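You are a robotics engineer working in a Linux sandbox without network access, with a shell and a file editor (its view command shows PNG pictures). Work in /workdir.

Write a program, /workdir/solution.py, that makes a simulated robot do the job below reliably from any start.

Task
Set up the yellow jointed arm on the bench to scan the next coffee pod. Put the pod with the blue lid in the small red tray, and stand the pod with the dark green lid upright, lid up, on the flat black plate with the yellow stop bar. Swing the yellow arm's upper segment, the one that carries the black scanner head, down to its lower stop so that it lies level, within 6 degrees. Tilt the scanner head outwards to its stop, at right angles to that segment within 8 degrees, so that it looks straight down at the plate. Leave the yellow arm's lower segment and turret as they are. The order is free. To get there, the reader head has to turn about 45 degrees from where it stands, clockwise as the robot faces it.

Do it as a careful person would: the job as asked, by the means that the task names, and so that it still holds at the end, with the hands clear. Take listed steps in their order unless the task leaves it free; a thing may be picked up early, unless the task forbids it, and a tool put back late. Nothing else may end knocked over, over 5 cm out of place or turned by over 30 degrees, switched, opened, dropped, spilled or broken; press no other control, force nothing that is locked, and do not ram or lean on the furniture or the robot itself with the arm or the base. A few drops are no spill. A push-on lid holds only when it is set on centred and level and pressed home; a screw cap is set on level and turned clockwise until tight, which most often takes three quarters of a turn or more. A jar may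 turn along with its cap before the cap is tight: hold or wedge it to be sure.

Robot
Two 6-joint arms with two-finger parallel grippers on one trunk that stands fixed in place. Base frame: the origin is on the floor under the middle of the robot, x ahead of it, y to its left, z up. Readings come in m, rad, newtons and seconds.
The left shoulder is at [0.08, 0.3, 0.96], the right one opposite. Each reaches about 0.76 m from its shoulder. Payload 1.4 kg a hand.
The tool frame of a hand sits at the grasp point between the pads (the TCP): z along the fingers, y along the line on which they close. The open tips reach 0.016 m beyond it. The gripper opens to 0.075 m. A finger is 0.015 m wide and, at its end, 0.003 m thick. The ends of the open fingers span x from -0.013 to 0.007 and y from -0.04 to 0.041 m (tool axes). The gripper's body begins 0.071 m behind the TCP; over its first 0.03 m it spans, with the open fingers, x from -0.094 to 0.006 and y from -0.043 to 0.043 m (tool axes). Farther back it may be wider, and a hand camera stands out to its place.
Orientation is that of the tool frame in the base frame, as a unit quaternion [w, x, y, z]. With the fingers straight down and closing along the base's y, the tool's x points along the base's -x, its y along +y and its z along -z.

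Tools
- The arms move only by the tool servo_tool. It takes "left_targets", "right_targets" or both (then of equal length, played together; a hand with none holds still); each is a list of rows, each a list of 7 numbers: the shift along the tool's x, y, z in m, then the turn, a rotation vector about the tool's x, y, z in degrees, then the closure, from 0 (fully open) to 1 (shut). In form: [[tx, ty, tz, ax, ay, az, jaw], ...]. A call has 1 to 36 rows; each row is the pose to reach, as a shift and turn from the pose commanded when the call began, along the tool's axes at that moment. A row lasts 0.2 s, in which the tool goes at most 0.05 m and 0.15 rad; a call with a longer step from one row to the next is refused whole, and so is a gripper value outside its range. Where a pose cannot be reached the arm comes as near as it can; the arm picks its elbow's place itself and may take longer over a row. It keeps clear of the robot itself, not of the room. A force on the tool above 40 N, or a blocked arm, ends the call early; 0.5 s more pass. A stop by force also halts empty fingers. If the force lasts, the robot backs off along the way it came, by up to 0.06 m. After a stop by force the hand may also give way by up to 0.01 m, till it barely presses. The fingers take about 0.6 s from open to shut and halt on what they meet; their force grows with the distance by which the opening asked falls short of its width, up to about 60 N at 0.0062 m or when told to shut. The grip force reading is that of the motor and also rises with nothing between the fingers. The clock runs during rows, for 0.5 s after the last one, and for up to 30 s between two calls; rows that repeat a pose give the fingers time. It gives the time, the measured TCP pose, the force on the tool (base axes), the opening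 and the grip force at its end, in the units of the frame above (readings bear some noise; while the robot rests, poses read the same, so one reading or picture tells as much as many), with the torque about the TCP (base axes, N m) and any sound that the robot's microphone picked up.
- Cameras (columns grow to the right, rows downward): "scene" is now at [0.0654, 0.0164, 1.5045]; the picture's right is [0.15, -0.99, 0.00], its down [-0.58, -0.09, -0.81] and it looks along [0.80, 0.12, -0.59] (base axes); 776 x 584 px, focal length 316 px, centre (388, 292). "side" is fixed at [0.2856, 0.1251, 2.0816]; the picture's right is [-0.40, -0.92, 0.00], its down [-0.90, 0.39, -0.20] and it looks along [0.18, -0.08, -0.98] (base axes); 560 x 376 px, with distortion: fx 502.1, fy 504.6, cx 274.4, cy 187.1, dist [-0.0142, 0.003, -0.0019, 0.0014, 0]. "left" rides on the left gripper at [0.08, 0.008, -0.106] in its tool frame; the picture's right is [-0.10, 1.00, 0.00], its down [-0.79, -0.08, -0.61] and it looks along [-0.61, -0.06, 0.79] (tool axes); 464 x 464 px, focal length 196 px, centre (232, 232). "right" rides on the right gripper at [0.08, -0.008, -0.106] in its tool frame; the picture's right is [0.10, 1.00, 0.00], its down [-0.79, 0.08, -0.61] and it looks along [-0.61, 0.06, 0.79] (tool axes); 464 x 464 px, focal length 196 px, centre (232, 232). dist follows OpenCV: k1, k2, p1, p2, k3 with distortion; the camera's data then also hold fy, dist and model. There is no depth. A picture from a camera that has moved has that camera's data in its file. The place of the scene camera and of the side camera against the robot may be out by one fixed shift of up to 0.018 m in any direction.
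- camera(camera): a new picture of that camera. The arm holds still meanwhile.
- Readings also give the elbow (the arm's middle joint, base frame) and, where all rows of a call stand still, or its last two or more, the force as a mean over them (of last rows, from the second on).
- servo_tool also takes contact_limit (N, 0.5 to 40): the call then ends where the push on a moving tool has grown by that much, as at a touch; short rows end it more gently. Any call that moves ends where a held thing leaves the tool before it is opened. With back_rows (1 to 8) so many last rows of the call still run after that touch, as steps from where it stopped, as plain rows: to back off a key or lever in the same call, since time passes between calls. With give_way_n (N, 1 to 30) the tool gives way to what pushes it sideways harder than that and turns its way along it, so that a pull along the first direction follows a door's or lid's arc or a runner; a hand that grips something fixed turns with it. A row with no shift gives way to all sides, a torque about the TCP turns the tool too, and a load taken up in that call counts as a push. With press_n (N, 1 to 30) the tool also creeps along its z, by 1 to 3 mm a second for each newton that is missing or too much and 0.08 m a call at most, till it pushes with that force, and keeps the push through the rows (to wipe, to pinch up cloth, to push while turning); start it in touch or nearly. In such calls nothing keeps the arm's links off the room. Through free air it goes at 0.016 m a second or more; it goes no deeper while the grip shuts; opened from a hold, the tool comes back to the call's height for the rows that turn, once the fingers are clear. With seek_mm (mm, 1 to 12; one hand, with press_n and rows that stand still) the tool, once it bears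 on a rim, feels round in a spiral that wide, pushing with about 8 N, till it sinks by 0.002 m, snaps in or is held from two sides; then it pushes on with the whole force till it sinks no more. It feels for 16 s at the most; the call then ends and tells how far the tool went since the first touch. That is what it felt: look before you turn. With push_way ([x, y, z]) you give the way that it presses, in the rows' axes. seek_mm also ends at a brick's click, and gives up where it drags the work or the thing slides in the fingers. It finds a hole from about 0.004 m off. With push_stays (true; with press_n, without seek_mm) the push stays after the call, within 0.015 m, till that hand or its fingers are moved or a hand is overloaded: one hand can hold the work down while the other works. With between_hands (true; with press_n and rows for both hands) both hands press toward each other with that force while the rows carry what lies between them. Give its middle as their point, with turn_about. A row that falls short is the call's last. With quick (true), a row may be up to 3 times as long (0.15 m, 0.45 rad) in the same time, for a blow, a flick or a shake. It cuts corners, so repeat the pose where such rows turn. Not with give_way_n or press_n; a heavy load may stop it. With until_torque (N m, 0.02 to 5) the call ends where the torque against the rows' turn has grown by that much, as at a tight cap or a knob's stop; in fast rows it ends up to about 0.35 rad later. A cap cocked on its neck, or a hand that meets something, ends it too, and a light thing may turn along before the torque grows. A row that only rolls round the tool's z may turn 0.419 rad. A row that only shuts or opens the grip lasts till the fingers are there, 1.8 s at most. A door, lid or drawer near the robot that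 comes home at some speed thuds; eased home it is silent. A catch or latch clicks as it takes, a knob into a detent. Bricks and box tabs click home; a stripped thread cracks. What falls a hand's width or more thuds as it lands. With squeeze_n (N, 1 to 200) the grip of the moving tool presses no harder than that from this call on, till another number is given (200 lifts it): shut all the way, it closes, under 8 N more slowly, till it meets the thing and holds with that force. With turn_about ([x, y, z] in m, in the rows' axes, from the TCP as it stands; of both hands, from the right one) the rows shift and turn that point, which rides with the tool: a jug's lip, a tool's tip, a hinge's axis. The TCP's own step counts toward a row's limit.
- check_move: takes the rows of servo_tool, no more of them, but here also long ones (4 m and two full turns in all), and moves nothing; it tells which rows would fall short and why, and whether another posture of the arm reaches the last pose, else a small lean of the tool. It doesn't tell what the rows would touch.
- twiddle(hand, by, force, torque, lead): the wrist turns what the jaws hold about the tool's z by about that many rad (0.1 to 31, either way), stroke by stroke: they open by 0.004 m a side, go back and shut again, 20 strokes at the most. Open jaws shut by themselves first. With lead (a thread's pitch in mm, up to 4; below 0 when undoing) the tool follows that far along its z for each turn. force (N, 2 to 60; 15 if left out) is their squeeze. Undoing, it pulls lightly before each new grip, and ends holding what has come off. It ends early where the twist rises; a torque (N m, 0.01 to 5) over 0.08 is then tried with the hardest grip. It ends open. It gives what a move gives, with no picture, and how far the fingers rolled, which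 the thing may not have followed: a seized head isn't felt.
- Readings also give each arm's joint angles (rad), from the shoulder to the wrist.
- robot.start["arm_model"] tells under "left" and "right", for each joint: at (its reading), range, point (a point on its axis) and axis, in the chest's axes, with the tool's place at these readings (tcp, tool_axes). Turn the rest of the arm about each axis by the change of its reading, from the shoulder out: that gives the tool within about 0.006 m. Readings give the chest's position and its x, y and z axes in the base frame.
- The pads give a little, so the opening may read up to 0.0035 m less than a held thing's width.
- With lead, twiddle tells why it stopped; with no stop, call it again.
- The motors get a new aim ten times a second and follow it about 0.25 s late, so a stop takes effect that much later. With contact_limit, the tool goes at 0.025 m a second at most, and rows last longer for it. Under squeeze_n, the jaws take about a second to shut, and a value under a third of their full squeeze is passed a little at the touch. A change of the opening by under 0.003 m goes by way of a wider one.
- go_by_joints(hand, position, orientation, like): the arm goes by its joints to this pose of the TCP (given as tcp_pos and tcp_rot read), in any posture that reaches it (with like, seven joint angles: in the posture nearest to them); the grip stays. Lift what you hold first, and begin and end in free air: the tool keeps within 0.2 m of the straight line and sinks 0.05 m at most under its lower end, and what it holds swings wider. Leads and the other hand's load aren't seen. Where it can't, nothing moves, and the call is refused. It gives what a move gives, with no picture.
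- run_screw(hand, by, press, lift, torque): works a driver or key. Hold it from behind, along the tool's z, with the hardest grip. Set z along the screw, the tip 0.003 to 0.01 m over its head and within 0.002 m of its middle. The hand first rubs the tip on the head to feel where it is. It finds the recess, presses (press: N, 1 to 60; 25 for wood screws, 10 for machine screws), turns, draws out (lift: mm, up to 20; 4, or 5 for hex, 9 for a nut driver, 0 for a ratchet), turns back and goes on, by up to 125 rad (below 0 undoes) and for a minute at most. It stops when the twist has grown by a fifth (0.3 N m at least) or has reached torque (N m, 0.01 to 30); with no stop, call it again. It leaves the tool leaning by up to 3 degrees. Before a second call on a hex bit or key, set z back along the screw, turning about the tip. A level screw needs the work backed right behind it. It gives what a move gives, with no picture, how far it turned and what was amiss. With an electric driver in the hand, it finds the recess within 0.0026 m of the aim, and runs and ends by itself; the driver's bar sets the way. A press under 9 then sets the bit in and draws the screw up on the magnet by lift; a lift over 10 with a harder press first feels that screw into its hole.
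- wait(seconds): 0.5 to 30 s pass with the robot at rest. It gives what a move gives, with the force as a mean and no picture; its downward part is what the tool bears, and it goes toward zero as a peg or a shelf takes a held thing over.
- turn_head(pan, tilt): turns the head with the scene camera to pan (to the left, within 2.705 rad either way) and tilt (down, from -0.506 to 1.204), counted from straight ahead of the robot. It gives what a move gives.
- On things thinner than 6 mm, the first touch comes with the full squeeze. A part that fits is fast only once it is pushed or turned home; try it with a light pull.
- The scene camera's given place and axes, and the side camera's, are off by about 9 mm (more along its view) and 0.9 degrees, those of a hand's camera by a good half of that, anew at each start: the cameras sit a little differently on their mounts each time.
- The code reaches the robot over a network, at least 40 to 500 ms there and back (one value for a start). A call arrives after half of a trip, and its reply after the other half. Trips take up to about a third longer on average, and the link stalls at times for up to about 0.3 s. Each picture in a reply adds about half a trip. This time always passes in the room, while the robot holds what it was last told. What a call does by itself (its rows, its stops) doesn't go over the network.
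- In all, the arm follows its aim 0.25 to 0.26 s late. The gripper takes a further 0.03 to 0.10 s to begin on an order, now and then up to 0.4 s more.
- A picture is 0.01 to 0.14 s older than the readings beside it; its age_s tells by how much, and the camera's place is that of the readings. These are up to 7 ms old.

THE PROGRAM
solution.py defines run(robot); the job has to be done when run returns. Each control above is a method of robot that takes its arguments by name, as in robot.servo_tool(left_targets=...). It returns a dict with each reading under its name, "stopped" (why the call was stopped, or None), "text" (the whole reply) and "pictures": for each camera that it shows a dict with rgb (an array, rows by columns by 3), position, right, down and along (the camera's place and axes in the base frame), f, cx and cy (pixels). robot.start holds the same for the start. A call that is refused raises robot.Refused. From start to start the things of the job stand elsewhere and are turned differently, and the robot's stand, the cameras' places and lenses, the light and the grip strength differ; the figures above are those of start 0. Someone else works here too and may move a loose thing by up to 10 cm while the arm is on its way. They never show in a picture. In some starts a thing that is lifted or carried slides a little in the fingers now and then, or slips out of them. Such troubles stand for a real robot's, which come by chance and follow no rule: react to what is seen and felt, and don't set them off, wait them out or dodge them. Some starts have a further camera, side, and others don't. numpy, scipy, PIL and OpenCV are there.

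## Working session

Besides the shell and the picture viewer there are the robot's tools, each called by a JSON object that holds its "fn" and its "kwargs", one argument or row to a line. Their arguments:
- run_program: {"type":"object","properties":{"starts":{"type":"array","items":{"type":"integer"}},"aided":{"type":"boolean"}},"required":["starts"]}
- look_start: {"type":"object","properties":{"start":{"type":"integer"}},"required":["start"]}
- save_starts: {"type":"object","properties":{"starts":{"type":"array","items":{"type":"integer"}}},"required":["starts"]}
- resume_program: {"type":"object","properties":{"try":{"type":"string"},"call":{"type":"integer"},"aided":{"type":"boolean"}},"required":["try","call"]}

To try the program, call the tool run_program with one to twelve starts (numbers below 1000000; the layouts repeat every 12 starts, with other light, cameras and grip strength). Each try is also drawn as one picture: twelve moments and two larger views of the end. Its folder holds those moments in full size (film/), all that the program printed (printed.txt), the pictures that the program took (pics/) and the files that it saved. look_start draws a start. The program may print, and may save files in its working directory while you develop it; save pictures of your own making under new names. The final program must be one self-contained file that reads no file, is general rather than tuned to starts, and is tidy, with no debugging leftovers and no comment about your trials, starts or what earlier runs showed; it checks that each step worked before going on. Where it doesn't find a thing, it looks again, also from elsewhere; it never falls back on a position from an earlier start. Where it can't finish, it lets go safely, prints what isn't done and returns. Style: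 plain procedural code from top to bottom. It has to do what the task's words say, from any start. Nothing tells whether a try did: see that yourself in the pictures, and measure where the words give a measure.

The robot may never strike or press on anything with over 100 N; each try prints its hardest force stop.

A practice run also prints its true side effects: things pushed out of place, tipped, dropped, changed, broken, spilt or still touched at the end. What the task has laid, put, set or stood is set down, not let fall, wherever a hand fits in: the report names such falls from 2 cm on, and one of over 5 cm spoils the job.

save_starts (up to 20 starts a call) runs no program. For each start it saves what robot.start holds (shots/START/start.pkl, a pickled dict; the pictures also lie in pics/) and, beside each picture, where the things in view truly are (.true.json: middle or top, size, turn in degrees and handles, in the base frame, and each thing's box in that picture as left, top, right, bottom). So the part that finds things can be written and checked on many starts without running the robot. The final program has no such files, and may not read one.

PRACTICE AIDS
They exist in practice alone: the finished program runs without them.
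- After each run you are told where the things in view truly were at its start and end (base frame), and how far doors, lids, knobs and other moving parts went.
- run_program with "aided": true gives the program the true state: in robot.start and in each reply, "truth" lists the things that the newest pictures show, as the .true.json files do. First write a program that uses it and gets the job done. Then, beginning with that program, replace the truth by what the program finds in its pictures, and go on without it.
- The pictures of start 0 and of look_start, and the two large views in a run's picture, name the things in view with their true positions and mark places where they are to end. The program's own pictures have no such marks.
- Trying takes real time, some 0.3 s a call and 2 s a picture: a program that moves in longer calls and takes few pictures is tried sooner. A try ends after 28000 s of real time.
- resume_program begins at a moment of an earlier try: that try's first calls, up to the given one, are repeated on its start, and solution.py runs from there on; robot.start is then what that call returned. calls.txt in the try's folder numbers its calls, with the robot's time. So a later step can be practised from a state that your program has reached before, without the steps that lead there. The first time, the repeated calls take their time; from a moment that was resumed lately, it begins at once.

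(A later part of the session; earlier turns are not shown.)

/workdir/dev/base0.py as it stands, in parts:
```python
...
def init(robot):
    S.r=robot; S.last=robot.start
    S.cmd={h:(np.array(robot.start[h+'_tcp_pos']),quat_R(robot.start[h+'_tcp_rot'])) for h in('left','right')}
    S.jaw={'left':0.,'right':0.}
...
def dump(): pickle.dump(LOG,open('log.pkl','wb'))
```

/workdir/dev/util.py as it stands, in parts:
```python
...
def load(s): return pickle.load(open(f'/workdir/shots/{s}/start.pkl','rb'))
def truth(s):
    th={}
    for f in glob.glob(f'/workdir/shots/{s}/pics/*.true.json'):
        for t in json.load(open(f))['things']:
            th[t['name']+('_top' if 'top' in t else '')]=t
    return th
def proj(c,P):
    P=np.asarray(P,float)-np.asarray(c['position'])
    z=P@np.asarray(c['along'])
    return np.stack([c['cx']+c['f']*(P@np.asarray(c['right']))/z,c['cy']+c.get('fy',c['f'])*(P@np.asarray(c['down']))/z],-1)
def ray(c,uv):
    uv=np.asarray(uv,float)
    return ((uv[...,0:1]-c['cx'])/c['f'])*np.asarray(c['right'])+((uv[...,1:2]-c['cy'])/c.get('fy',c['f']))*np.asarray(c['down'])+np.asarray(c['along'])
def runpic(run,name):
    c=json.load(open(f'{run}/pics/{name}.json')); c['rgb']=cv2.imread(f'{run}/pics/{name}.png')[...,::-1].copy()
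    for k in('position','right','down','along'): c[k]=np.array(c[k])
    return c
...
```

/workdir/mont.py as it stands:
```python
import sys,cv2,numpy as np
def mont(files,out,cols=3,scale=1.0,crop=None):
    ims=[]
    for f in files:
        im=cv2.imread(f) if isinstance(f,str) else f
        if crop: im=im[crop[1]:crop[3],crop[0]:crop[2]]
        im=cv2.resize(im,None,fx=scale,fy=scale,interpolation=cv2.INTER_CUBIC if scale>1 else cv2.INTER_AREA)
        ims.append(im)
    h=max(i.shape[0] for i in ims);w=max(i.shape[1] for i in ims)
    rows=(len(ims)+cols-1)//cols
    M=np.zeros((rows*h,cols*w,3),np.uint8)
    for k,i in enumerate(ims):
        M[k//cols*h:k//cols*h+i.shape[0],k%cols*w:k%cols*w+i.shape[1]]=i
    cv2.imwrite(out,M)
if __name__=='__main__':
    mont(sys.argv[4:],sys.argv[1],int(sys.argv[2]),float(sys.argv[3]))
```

View /workdir/v/a.png

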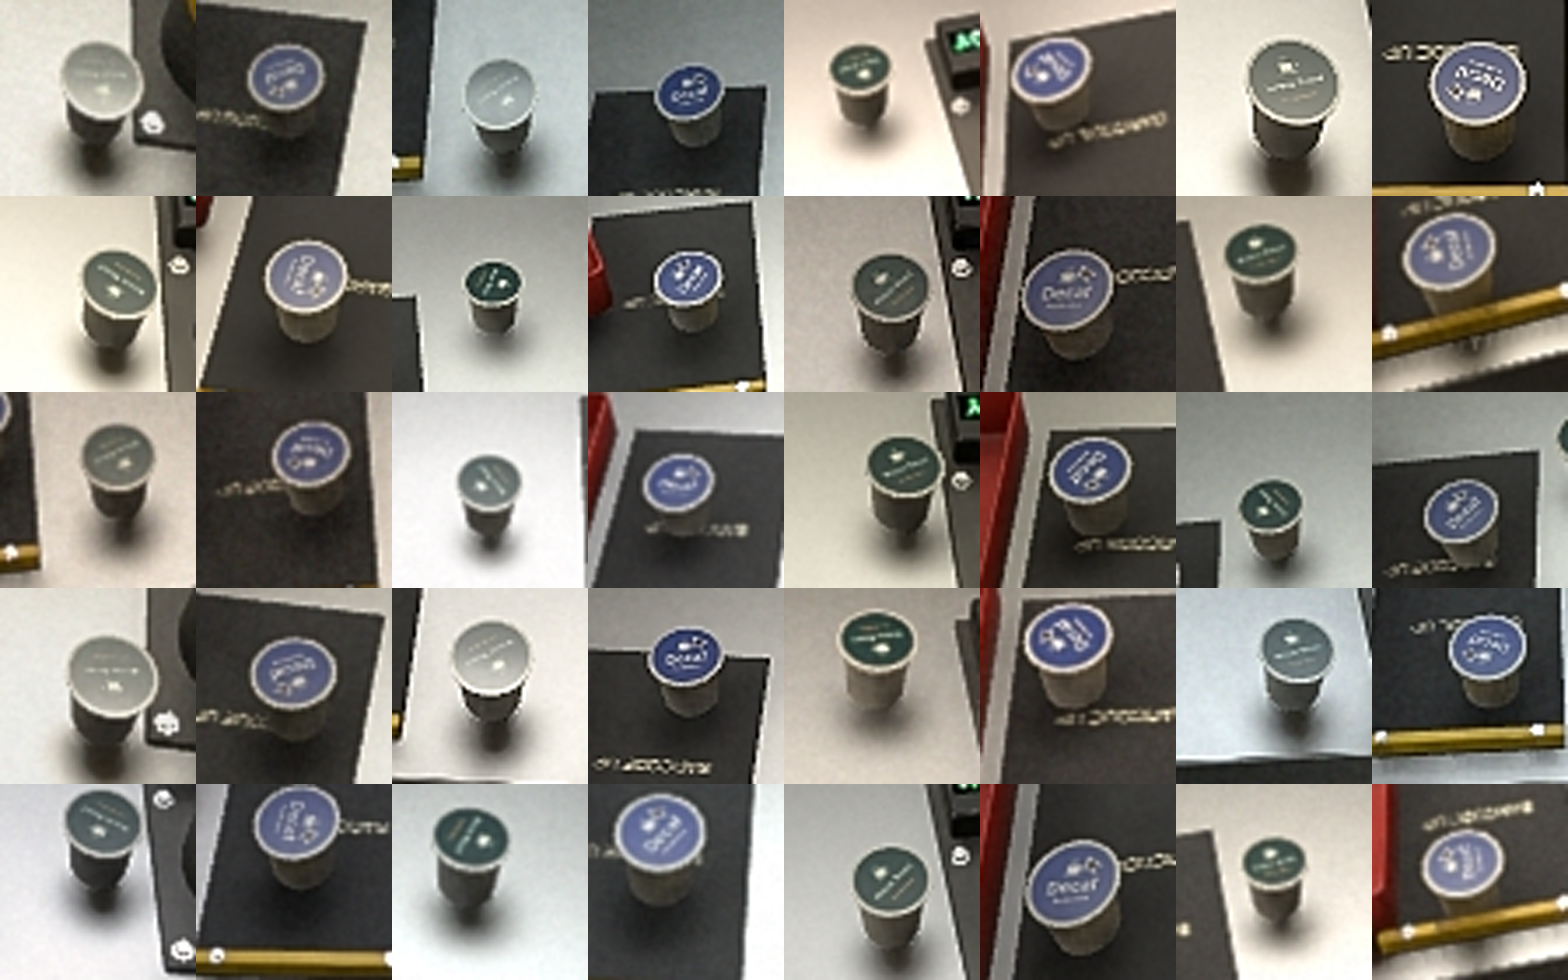

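```bash
cd /workdir; cat >> dev/util.py <<'E'
def gridcrop(c,box,scale,step=10,gamma=0.7):
    l,t,r,b=box
    im=c['rgb'][t:b,l:r,::-1]
    im=(255*(im/255.)**gamma).astype(np.uint8)
    im=cv2.resize(im,None,fx=scale,fy=scale,interpolation=cv2.INTER_CUBIC)
    for u in range((l//step+1)*step,r,step):
        x=int((u-l+0.5)*scale); cv2.line(im,(x,0),(x,8),(0,255,255),1)
        if u%(2*step)==0: cv2.putText(im,str(u),(x-12,20),0,0.4,(0,255,255),1)
    for v in range((t//step+1)*step,b,step):
        y=int((v-t+0.5)*scale); cv2.line(im,(0,y),(8,y),(0,255,255),1)
        if v%(2*step)==0: cv2.putText(im,str(v),(10,y+4),0,0.4,(0,255,255),1)
    return im
E
python3 -c "
import sys; sys.path.insert(0,'dev')
from util import *
R='runs/002_start3'
a=gridcrop(runpic(R,'010_left'),(0,120,250,250),4)
b=gridcrop(runpic(R,'015_left'),(290,130,420,310),4)
c=gridcrop(load(1)['pictures']['side'],(150,120,310,370),3)
d=gridcrop(load(2)['pictures']['side'],(130,60,300,250),4)
mont([a,b,d,c],'v/a.png',2)
"
```

```text
(no output)
```

View /workdir/v/a.png

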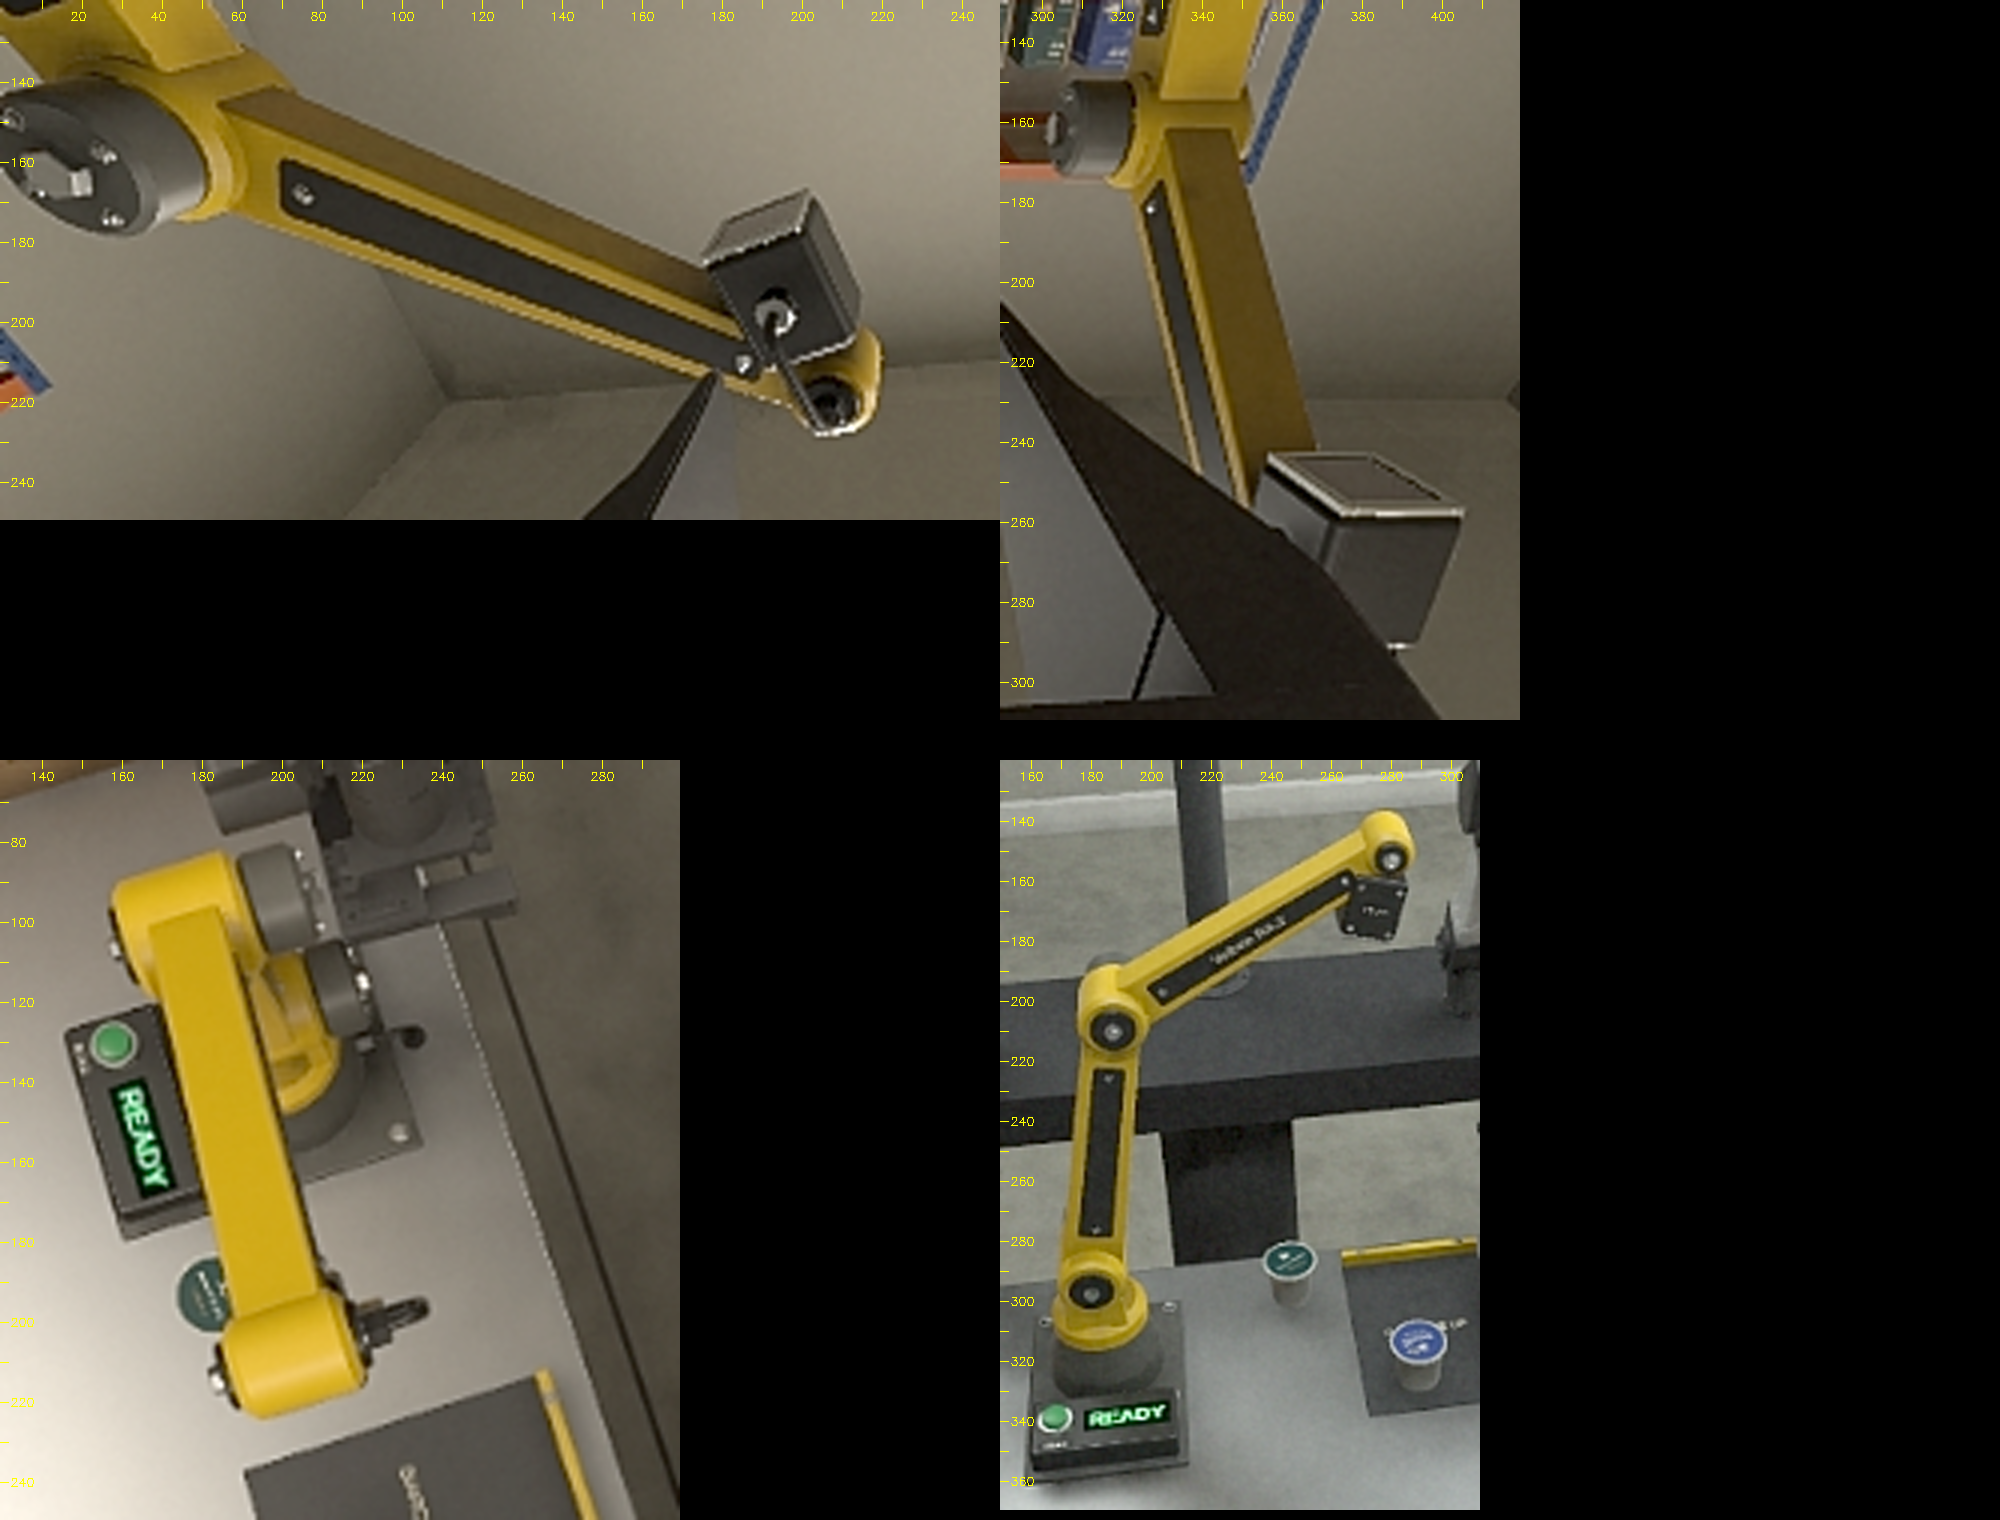

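```bash
cd /workdir; python3 -c "
import sys; sys.path.insert(0,'dev')
from util import *
R='runs/002_start3'
c=runpic(R,'005_scene')
a=gridcrop(c,(335,55,565,235),6,gamma=0.6)
b=gridcrop(c,(310,215,560,400),6,gamma=0.6)
cv2.imwrite('v/a.png',a);cv2.imwrite('v/b.png',b)
print(c['position'],c['along'])
"
```

```text
[5.620e-02 1.000e-04 1.486e+00] [ 0.6983  0.0012 -0.7158]
```

View /workdir/v/a.png

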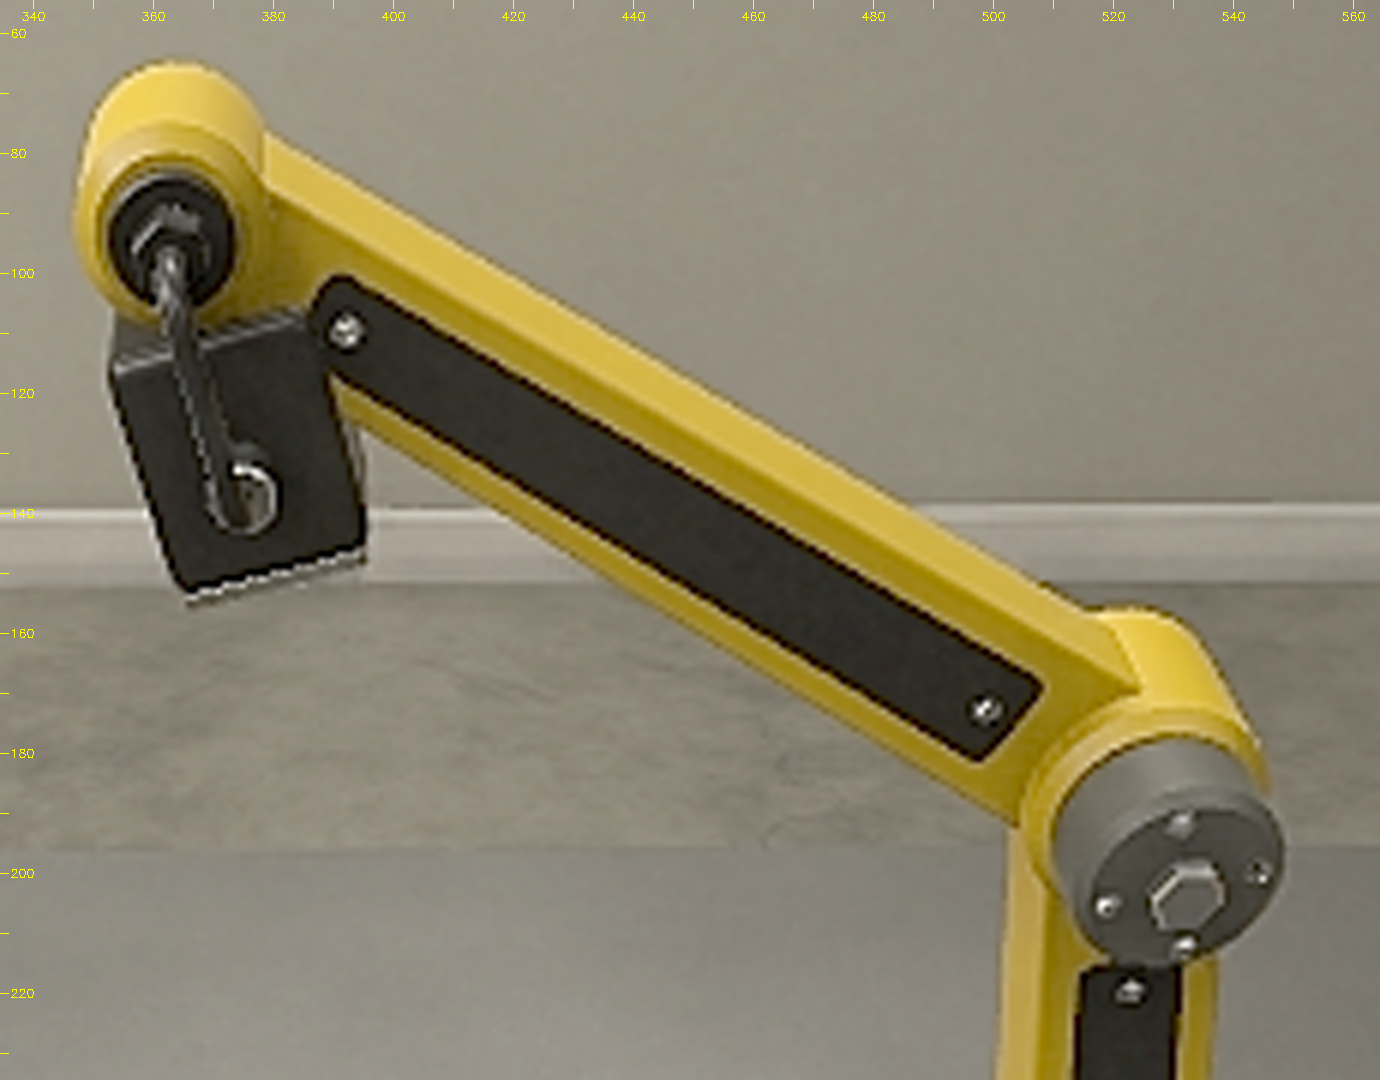

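View /workdir/v/b.png

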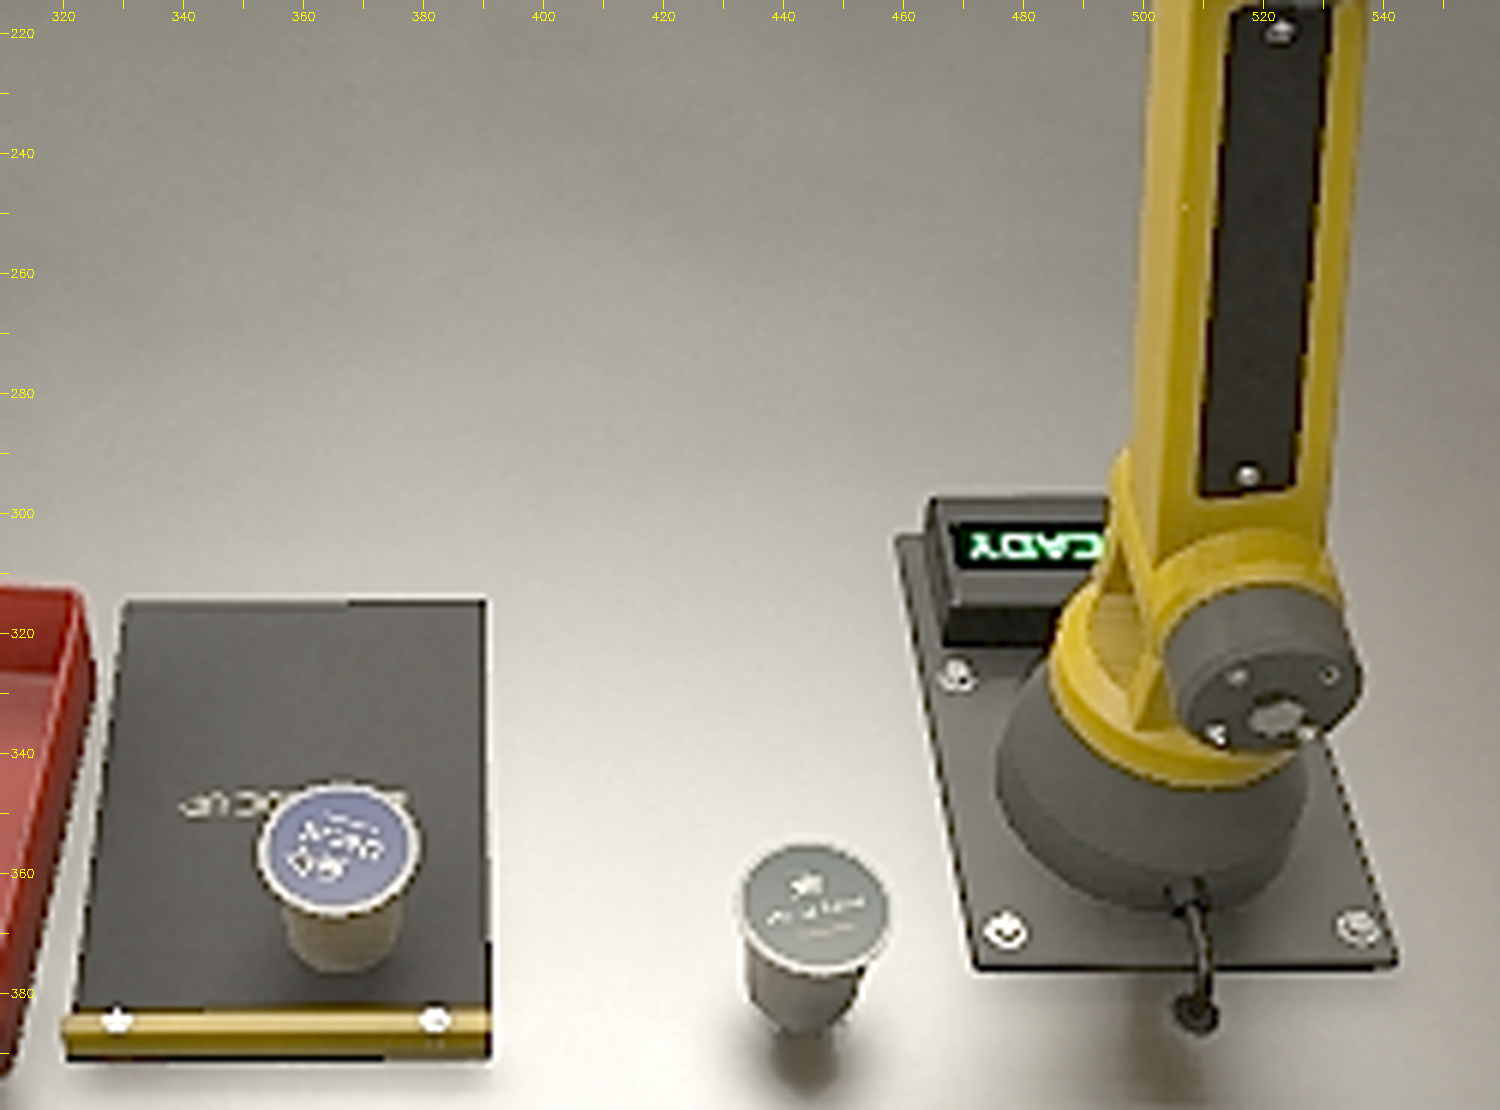

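```bash
cd /workdir; cat > dev/m1.py <<'E'
import sys; sys.path.insert(0,'dev')
from util import *
from scipy.optimize import least_squares
from scipy.spatial.transform import Rotation as Rot
np.set_printoptions(precision=4,suppress=True)
c=runpic('runs/002_start3','005_scene')
T=np.array([0.56,-0.23,0])
A=lambda x,y:np.array([335+x/6-.5,55+y/6-.5]); B=lambda x,y:np.array([310+x/6-.5,215+y/6-.5])
def cam(v):
    R=Rot.from_rotvec(v[3:6]).as_matrix(); d=dict(c); d['position']=c['position']+v[:3]-T
    for k in('right','down','along'): d[k]=R@c[k]
    return d
def res(v):
    d=cam(v)
    pts=[([0.092,0.359,0.803],B(124,602)),([0.092,0.231,0.803],B(487,600)),([-0.088,0.359,0.80],B(64,1060)),([-0.088,0.231,0.8],B(491,1060)),
    ([-0.051,0.276,0.848],B(339,848)),([-0.072,0.126,0.845],B(814,907)),([v[6],0.2617,1.311],A(171,240)),([v[7],0.0451,1.186],A(1185,885)),([v[7],0,0.93],B(1272,705))]
    return np.r_[np.concatenate([proj(d,p)-u for p,u in pts]),v[:3]/0.009*.5,v[3:6]/0.015*.5]
r=least_squares(res,np.zeros(8));print(r.x,r.fun);d=cam(r.x)
def on(u,ax,val):
    q=ray(d,u);return d['position']+q*(val-d['position'][ax])/q[ax]
up=np.array([0,np.cos(np.radians(30)),0.5]);un=np.array([0,-0.5,np.cos(np.radians(30))]);E=np.array([0,0.0451,1.186]);W=E+0.25*up
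for x in(-0.018,-0.02,-0.023):
  print(x,[( round((on(u,0,x)-E)@up,4),round((on(u,0,x)-E)@un,4)) for u in (A(346,329),A(986,709),A(352,273),A(1046,682),A(980,765),A(360,428),A(1015,828),A(275,190),A(1135,692))])
hd=np.array([0,-np.sin(np.radians(15)),-np.cos(np.radians(15))]);hn=np.array([0,np.cos(np.radians(15)),-np.sin(np.radians(15))])
for x in(-0.02,-0.025,-0.03):
  print(x,[( round((on(u,0,x)-W)@hd,4),round((on(u,0,x)-W)@hn,4)) for u in (A(112,372),A(188,603),A(368,560),A(308,320))])
lo=np.array([0,np.sin(np.radians(10)),np.cos(np.radians(10))]);ln=np.array([0,lo[2],-lo[1]]);L=np.array([0,0,0.93])
for x in(-0.02,-0.025):
  print(x,[( round((on(u,0,x)-L)@lo,4),round((on(u,0,x)-L)@ln,4)) for u in (A(1131,991),B(1248,475),B(1197,498),B(1295,490),B(1228,8),B(1330,500),B(1160,500))])
print([on(u,2,0.808) for u in(B(894,536),B(975,965),B(1397,963),B(1003,930),B(1358,927),B(957,675))])
print([on(u,2,0.813) for u in(B(62,1020),B(491,1011),B(117,1020),B(434,1020))])
print([on(u,2,0.835) for u in(B(930,497),B(945,607))])
print(on(A(73,210),0,-0.025),on(A(108,240),0,r.x[6]),on(A(1287,865),0,r.x[7]),on(A(1022,830),0,-0.03),on(B(995,770),2,0.81),on(B(1050,670),2,0.87))
E
python3 dev/m1.py | sed 's/np.float64//g'
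```

```text
[ 0.0046  0.005  -0.0194  0.0003 -0.0162 -0.0065 -0.0317 -0.0542] [ 0.9165  1.9511 -2.0138  2.0629  1.9754 -2.7324 -2.1168 -3.0288 -0.6829
  1.5567  0.5103  1.6168 -1.0358 -0.1219  1.776   0.8587  0.3419 -1.7481
  0.2582  0.2774 -1.0751  0.01   -0.5397 -0.2178]
-0.018 [((0.2103), (-0.0015)), ((0.0482), (-0.0012)), ((0.2146), (0.0081)), ((0.0411), (0.0102)), ((0.0402), (-0.0122)), ((0.1981), (-0.0166)), ((0.0227), (-0.0205)), ((0.2346), (0.0137)), ((0.0227), (0.0181))]
-0.02 [((0.2107), (-0.0008)), ((0.0492), (-0.0005)), ((0.2149), (0.0087)), ((0.0422), (0.0108)), ((0.0413), (-0.0116)), ((0.1986), (-0.016)), ((0.0239), (-0.0198)), ((0.2349), (0.0142)), ((0.0238), (0.0186))]
-0.023 [((0.2113), (0.0001)), ((0.0508), (0.0004)), ((0.2155), (0.0095)), ((0.0438), (0.0116)), ((0.043), (-0.0106)), ((0.1992), (-0.0149)), ((0.0257), (-0.0187)), ((0.2353), (0.0151)), ((0.0256), (0.0194))]
-0.02 [((0.0243), (0.0192)), ((0.0737), (0.019)), ((0.0745), (-0.0199)), ((0.0248), (-0.0205))]
-0.025 [((0.0226), (0.0183)), ((0.0715), (0.0181)), ((0.0723), (-0.0204)), ((0.0231), (-0.021))]
-0.03 [((0.0208), (0.0174)), ((0.0692), (0.0172)), ((0.07), (-0.0209)), ((0.0213), (-0.0215))]
-0.02 [((0.2102), (0.0024)), ((0.0573), (0.0024)), ((0.0503), (0.0164)), ((0.0487), (-0.0111)), ((0.2192), (0.0152)), ((0.0427), (-0.0213)), ((0.0514), (0.0268))]
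-0.025 [((0.214), (0.0038)), ((0.0626), (0.0038)), ((0.0558), (0.0176)), ((0.0541), (-0.0096)), ((0.2228), (0.0165)), ((0.0482), (-0.0196)), ((0.0568), (0.0279))]
[array([0.1255, 0.0718, 0.808 ]), array([-0.0654,  0.0705,  0.808 ]), array([-0.0653, -0.0659,  0.808 ]), array([-0.0521,  0.0593,  0.808 ]), array([-0.0515, -0.057 ,  0.808 ]), array([0.0566, 0.0582, 0.808 ])]
[array([-0.0875,  0.3619,  0.813 ]), array([-0.0849,  0.227 ,  0.813 ]), array([-0.0876,  0.3446,  0.813 ]), array([-0.0881,  0.245 ,  0.813 ])]
[array([0.1197, 0.0626, 0.835 ]), array([0.0652, 0.065 , 0.835 ])]
[-0.025   0.2789  1.3139] [-0.0317  0.2722  1.3109] [-0.0542  0.0272  1.1921] [-0.03    0.0774  1.1863] [0.0121 0.052  0.81  ] [0.0063 0.0442 0.87  ]
```

```bash
cd /workdir; cat > dev/calib.py <<'E'
import sys; sys.path.insert(0,'dev')
from util import *
from scipy.optimize import least_squares
from scipy.spatial.transform import Rotation as Rot
from scipy.ndimage import map_coordinates,gaussian_filter
np.set_printoptions(precision=4,suppress=True,linewidth=150)
P0=dict(ux=-0.021,uw=0.011,u0=0.042,u1=0.216,lx=-0.023,lw=0.0135,l0=0.052,px0=-0.093,px1=0.097,pw=0.068,bx1=-0.083,bz=0.813,bw=0.068,
 kx0=-0.066,kw=0.068,wx=-0.032,wr=0.012,uh=0.019,ud=0.019,hx=0.02,hw=0.02,h1=0.073,lh=0.023,tr=0.045,tz=0.865)
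X,Y,Z=np.eye(3)
def edges(p):
    out=[]
    def line(a,b,n,o,ch):
        s=np.linspace(0,1,n)[:,None];P=a+(b-a)*s
        out.append((P,np.tile((b-a)/np.linalg.norm(b-a),(n,1)),np.tile(o,(n,1)),np.full(n,ch)))
    up=np.array([0,np.cos(np.pi/6),.5]);un=np.cross(X,up);L=0.93*Z
    lo=np.array([0,np.sin(np.radians(10)),np.cos(np.radians(10))]);ln=np.cross(lo,X)
    E=L+0.26*lo;W=E+0.25*up
    for s in(1,-1):
        line(E+X*p['ux']+un*s*p['uw']+up*0.055,E+X*p['ux']+un*s*p['uw']+up*0.195,12,un*s,0)
        line(L+X*p['lx']+ln*s*p['lw']+lo*0.07,L+X*p['lx']+ln*s*p['lw']+lo*0.19,12,ln*s,0)
        line(np.array([-0.06,0.295+s*p['pw'],0.802]),np.array([0.08,0.295+s*p['pw'],0.802]),12,Y*s,0)
        line(np.array([-0.055,s*p['kw'],0.806]),np.array([0.0,s*p['kw'],0.806]),5,Y*s,0)
    line(E+X*p['ux']+un*.005+up*p['u0'],E+X*p['ux']-un*.005+up*p['u0'],3,-up,0)
    line(L+X*p['lx']+ln*.007+lo*p['l0'],L+X*p['lx']-ln*.007+lo*p['l0'],3,-lo,0)
    line(np.array([p['px1'],.24,.803]),np.array([p['px1'],.35,.803]),10,X,0)
    line(np.array([p['px0'],.24,.800]),np.array([p['px0'],.35,.800]),10,-X,0)
    line(np.array([p['bx1'],.26,p['bz']]),np.array([p['bx1'],.33,p['bz']]),8,-X,0)
    line(np.array([p['kx0'],-.055,.8]),np.array([p['kx0'],.055,.8]),10,-X,0)
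    line(E+X*p['ud']+un*p['uh']+up*0.05,E+X*p['ud']+un*p['uh']+up*0.21,10,un,1)
    line(E+X*p['ux']-un*p['uh']+up*0.05,E+X*p['ux']-un*p['uh']+up*0.18,10,-un,1)
    line(L-X*p['lx']+ln*p['lh']+lo*0.06,L-X*p['lx']+ln*p['lh']+lo*0.2,10,ln,1)
    a=np.radians(np.arange(-20,200,20))[:,None]
    o=np.cos(a)*Y+np.sin(a)*Z
    out.append((W+X*p['wx']+o*p['wr'],np.cross(X,o),o,np.zeros(len(a),int)))
    hd=np.array([0,-np.sin(np.radians(15)),-np.cos(np.radians(15))]);hn=np.cross(X,hd)
    line(W-X*p['hx']+hn*p['hw']+hd*.035,W-X*p['hx']+hn*p['hw']+hd*.065,5,hn,0)
    line(W-X*p['hx']+hn*.012+hd*p['h1'],W-X*p['hx']-hn*.012+hd*p['h1'],5,hd,0)
    return [np.concatenate(k) for k in zip(*out)]
def cam(c,v):
    R=Rot.from_rotvec(v[3:6]).as_matrix(); d=dict(c); d['position']=c['position']+v[:3]
    for k in('right','down','along'): d[k]=R@c[k]
    return d
def chans(c):
    f=c['rgb'].astype(float); return [gaussian_filter(f[...,:2].mean(2),0.6),gaussian_filter(f[...,2]-f[...,:2].mean(2),0.6)]
def measure(d,ch,e,rng):
    P,D,O,K=e;u=proj(d,P);t=proj(d,P+D*1e-3)-u;t/=np.linalg.norm(t,axis=1)[:,None];n=np.c_[-t[:,1],t[:,0]]
    n*=np.sign(((proj(d,P+O*1e-3)-u)*n).sum(1))[:,None]
    s=np.arange(-rng-1,rng+1.01,0.25);q=u[:,None]+s[None,:,None]*n[:,None]
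    pr=np.zeros(q.shape[:2])
    for k in(0,1):
        pr[K==k]=sum(map_coordinates(ch[k],[q[K==k,:,1]+a*t[K==k,1:2],q[K==k,:,0]+a*t[K==k,0:1]],order=1,mode='nearest') for a in(-1,0,1))/3
    g=pr[:,8:]-pr[:,:-8];s=s[4:-4]
    i=np.argmax(g*np.exp(-0.5*(s/rng)**2),1);w=(g[np.arange(len(i)),i]>12)&(i>0)&(i<len(s)-1)&(u>2).all(1)&(u<np.array(ch[0].shape[::-1])-2).all(1)&((P-d['position'])@d['along']>0.05)
    return u+s[i][:,None]*n,n,w
def fit(c,p,v=None,rngs=(10,8,5,3,2),sp=0.012,sr=0.02):
    ch=chans(c);e=edges(p);v=np.zeros(6) if v is None else v
    for rng in rngs:
        m,n,w=measure(cam(c,v),ch,e,rng)
        v=least_squares(lambda v:np.r_[(((proj(cam(c,v),e[0])-m)*n).sum(1))[w],v[:3]/sp*.3,v[3:]/sr*.3],v,loss='cauchy',f_scale=rng/4,x_scale=0.01).x
    return v,m,n,w
def draw(c,v,p,sc=3):
    im=cv2.resize(c['rgb'][...,::-1],None,fx=sc,fy=sc,interpolation=cv2.INTER_CUBIC)
    for u in proj(cam(c,v),edges(p)[0]):
        if abs(u).max()<5000: cv2.circle(im,tuple(((u+.5)*sc).astype(int)),2,(255,0,255),-1)
    return im
if __name__=='__main__':
    cs=[];pods=[]
    for s in range(20):
        c=dict(load(s)['pictures']['scene']);t=truth(s);T=np.array(t['yellow arm turret']['pivot'])*[1,1,0];c['position']=c['position']-T;cs.append(c)
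    p=dict(P0);vs=[fit(c,p,rngs=(14,12,10,8,5,3))[0] for c in cs];keys=list(p)
    for it in range(5):
        M=[fit(c,p,v,(3,2)) for c,v in zip(cs,vs)];vs=[m[0] for m in M]
        def res(x):
            q=dict(zip(keys,x));e=edges(q)[0];r=[(x[:len(keys)]-np.array(list(P0.values())))/0.01]
            for k,(c,(v,m,n,w)) in enumerate(zip(cs,M)):
                v=x[len(keys)+6*k:][:6];r+=[(((proj(cam(c,v),e)-m)*n).sum(1))[w],v[:3]/0.009*.5,v[3:]/0.012*.5]
            return np.concatenate(r)
        r=least_squares(res,np.r_[list(p.values()),np.ravel(vs)],loss='cauchy',f_scale=0.7,x_scale=0.01,max_nfev=8)
        p=dict(zip(keys,r.x));vs=r.x[len(keys):].reshape(-1,6);print(np.median(abs(r.fun)))
    print({k:round(float(v),4) for k,v in p.items()})
    for s,(v,m) in enumerate(zip(vs,M)):
        print(s,v[:3]*1000,np.degrees(v[3:]),m[3].mean(),np.median(abs(((proj(cam(cs[s],v),edges(p)[0])-m[1])*m[2]).sum(1))))
    pickle.dump((p,vs),open('dev/calib.pkl','wb'))
    cv2.imwrite('v/a.png',draw(cs[3],vs[3],p)[400:1450,850:1750])
E
time python3 dev/calib.py
```

```text
0.21794485324085427
0.17461584002569097
0.17376390248099105
0.22467402536845454
0.2352863684310382
{'ux': -0.0139, 'uw': 0.01, 'u0': 0.0369, 'u1': 0.216, 'lx': -0.0198, 'lw': 0.013, 'l0': 0.046, 'px0': -0.0996, 'px1': 0.094, 'pw': 0.0674, 'bx1': -0.0893, 'bz': 0.8135, 'bw': 0.068, 'kx0': -0.0679, 'kw': 0.0701, 'wx': -0.0171, 'wr': 0.0129, 'uh': 0.0167, 'ud': 0.0189, 'hx': 0.0139, 'hw': 0.0206, 'h1': 0.0719, 'lh': 0.0226, 'tr': 0.045, 'tz': 0.865}
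0 [ 15.9604  -1.0498 -14.1805] [-0.0024  0.5516 -0.3135] 0.9661016949152542 0.23164548241489658
1 [19.7934  1.8547 -8.1047] [ 0.5276  0.4805 -0.2868] 0.9830508474576272 0.24056976595860582
2 [-2.192  -5.3276 -6.0971] [-0.2458  0.4631 -0.6329] 0.9774011299435028 0.23639198684242718
3 [  3.7641   4.5155 -11.6948] [ 0.1998 -0.4633 -0.438 ] 0.9830508474576272 0.22923390889193684
4 [  1.2995   4.9542 -10.0681] [-0.2495 -0.393   0.6628] 0.9887005649717514 0.22163390464134727
5 [-8.5847 -0.2935  3.2345] [-0.8584 -0.3539  1.1712] 0.9491525423728814 0.22642569533663073
6 [ 16.7241  -1.4435 -11.9129] [0.0216 0.0331 0.1676] 0.9943502824858758 0.23790067873045312
7 [ -5.021   -0.8146 -12.7046] [-0.3301  0.2644 -0.2563] 0.9491525423728814 0.2457023152499732
8 [  6.8552   1.5582 -14.7778] [0.6591 0.5428 0.3827] 0.943502824858757 0.2344734398953064
9 [ 13.5502   0.6884 -13.017 ] [ 0.0248 -0.0795 -0.4355] 1.0 0.22894244650901738
10 [ 9.667   5.1064 -4.9197] [ 0.6521  0.4974 -0.3974] 0.9943502824858758 0.23554293333715598
11 [12.3419  0.8045 -7.3364] [-0.0997 -1.2769 -0.2171] 0.9378531073446328 0.23904160603302296
12 [11.8501  3.417  -7.8174] [ 0.0729  0.1489 -0.4035] 0.9774011299435028 0.2447334449523182
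13 [ 4.5336 -2.6828  3.4101] [-0.35    0.9013  0.6743] 0.9887005649717514 0.23912845495446777
14 [-9.8781 -7.5931 -7.7881] [-0.1452  0.1991  0.3273] 0.9887005649717514 0.23370383314680115
15 [-1.1085 -0.5855 -5.977 ] [0.5525 0.6099 0.5918] 0.9774011299435028 0.24485144967928313
16 [-12.4378  -2.1827  -2.9772] [ 0.2276  0.8266 -0.0007] 0.9830508474576272 0.23605444195545403
17 [  3.728  -15.2566  -7.0444] [-0.9269  0.8777  1.0382] 0.943502824858757 0.23563033577205517
18 [11.983   0.1    -7.0329] [-0.0528 -0.3418  0.187 ] 0.9943502824858758 0.22338720968244916
19 [  6.4447  -4.7534 -14.8278] [-0.0839 -0.1459  0.3002] 0.96045197740113 0.24186939696706924
real	0m28.911s
user	0m23.729s
sys	0m0.631s
```

View /workdir/v/a.png

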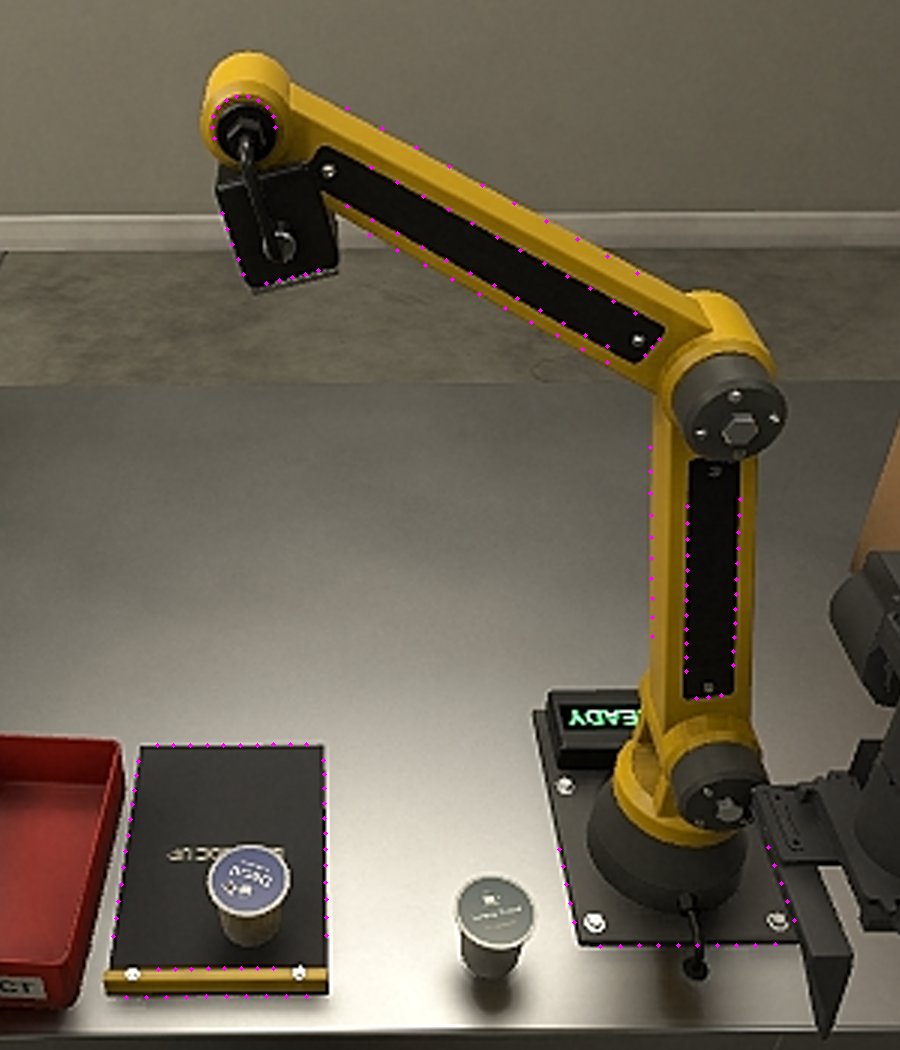

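```bash
cd /workdir; cat > dev/m2.py <<'E'
import sys; sys.path.insert(0,'dev')
from util import *
from scipy.spatial.transform import Rotation as Rot
L=pickle.load(open('runs/002_start3/log.pkl','rb'))
def pose(txt,h):
    d={l.split(':')[0]:l.split(':',1)[1] for l in txt.split('\n') if ':' in l}
    q=eval(d[h+'_tcp_rot']);return np.array(eval(d[h+'_tcp_pos'])),Rot.from_quat(q[1:]+q[:1]).as_matrix()
def rect(c,p,R,a,b,o,ra,rb):
    A,B=np.meshgrid(np.arange(*ra,0.0004),np.arange(*rb,0.0004))
    P=p+(A[...,None]*np.array(a)+B[...,None]*np.array(b)+np.array(o))@R.T
    u=(proj(c,P)-.5).astype(np.float32);im=cv2.remap((255*(c['rgb'][...,::-1]/255.)**0.5).astype(np.uint8),u[...,0],u[...,1],cv2.INTER_CUBIC)
    for t in np.arange(-0.3,0.2,0.02):
        x=int((t-ra[0])/0.0004);y=int((t-rb[0])/0.0004)
        cv2.putText(im,'%d'%round(t*1000),(x-10,12),0,0.35,(0,255,255));cv2.putText(im,'%d'%round(t*1000),(0,y+4),0,0.35,(0,255,255))
        for s in np.arange(-0.3,0.2,0.02): cv2.circle(im,(x,int((s-rb[0])/0.0004)),1,(0,255,255),-1)
    return im
p,R=np.array([0.36,-0.12,1.122]),Rot.from_euler('y',-90,degrees=True).as_matrix()@np.diag([-1,1,-1.])
a=rect(runpic('runs/002_start3','015_left'),p,R,[0,0,1],[1,0,0],[0,0.0,0],(-0.28,0.04),(-0.17,0.13))
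p,R=np.array([0.3565,0.1,1.149]),Rot.from_euler('z',-90,degrees=True).as_matrix()@R
b=rect(runpic('runs/002_start3','016_scene'),p,R,[0,0,1],[0,1,0],[-0.01,0.0,0],(-0.28,0.04),(-0.13,0.13))
ims=[gridcrop(load(s)['pictures']['right'],(130,180,330,300),2,gamma=.6) for s in range(8)]
mont(ims,'v/b.png',4)
mont([a,b],'v/a.png',2)
E
python3 dev/m2.py
```

```text
(no output)
```

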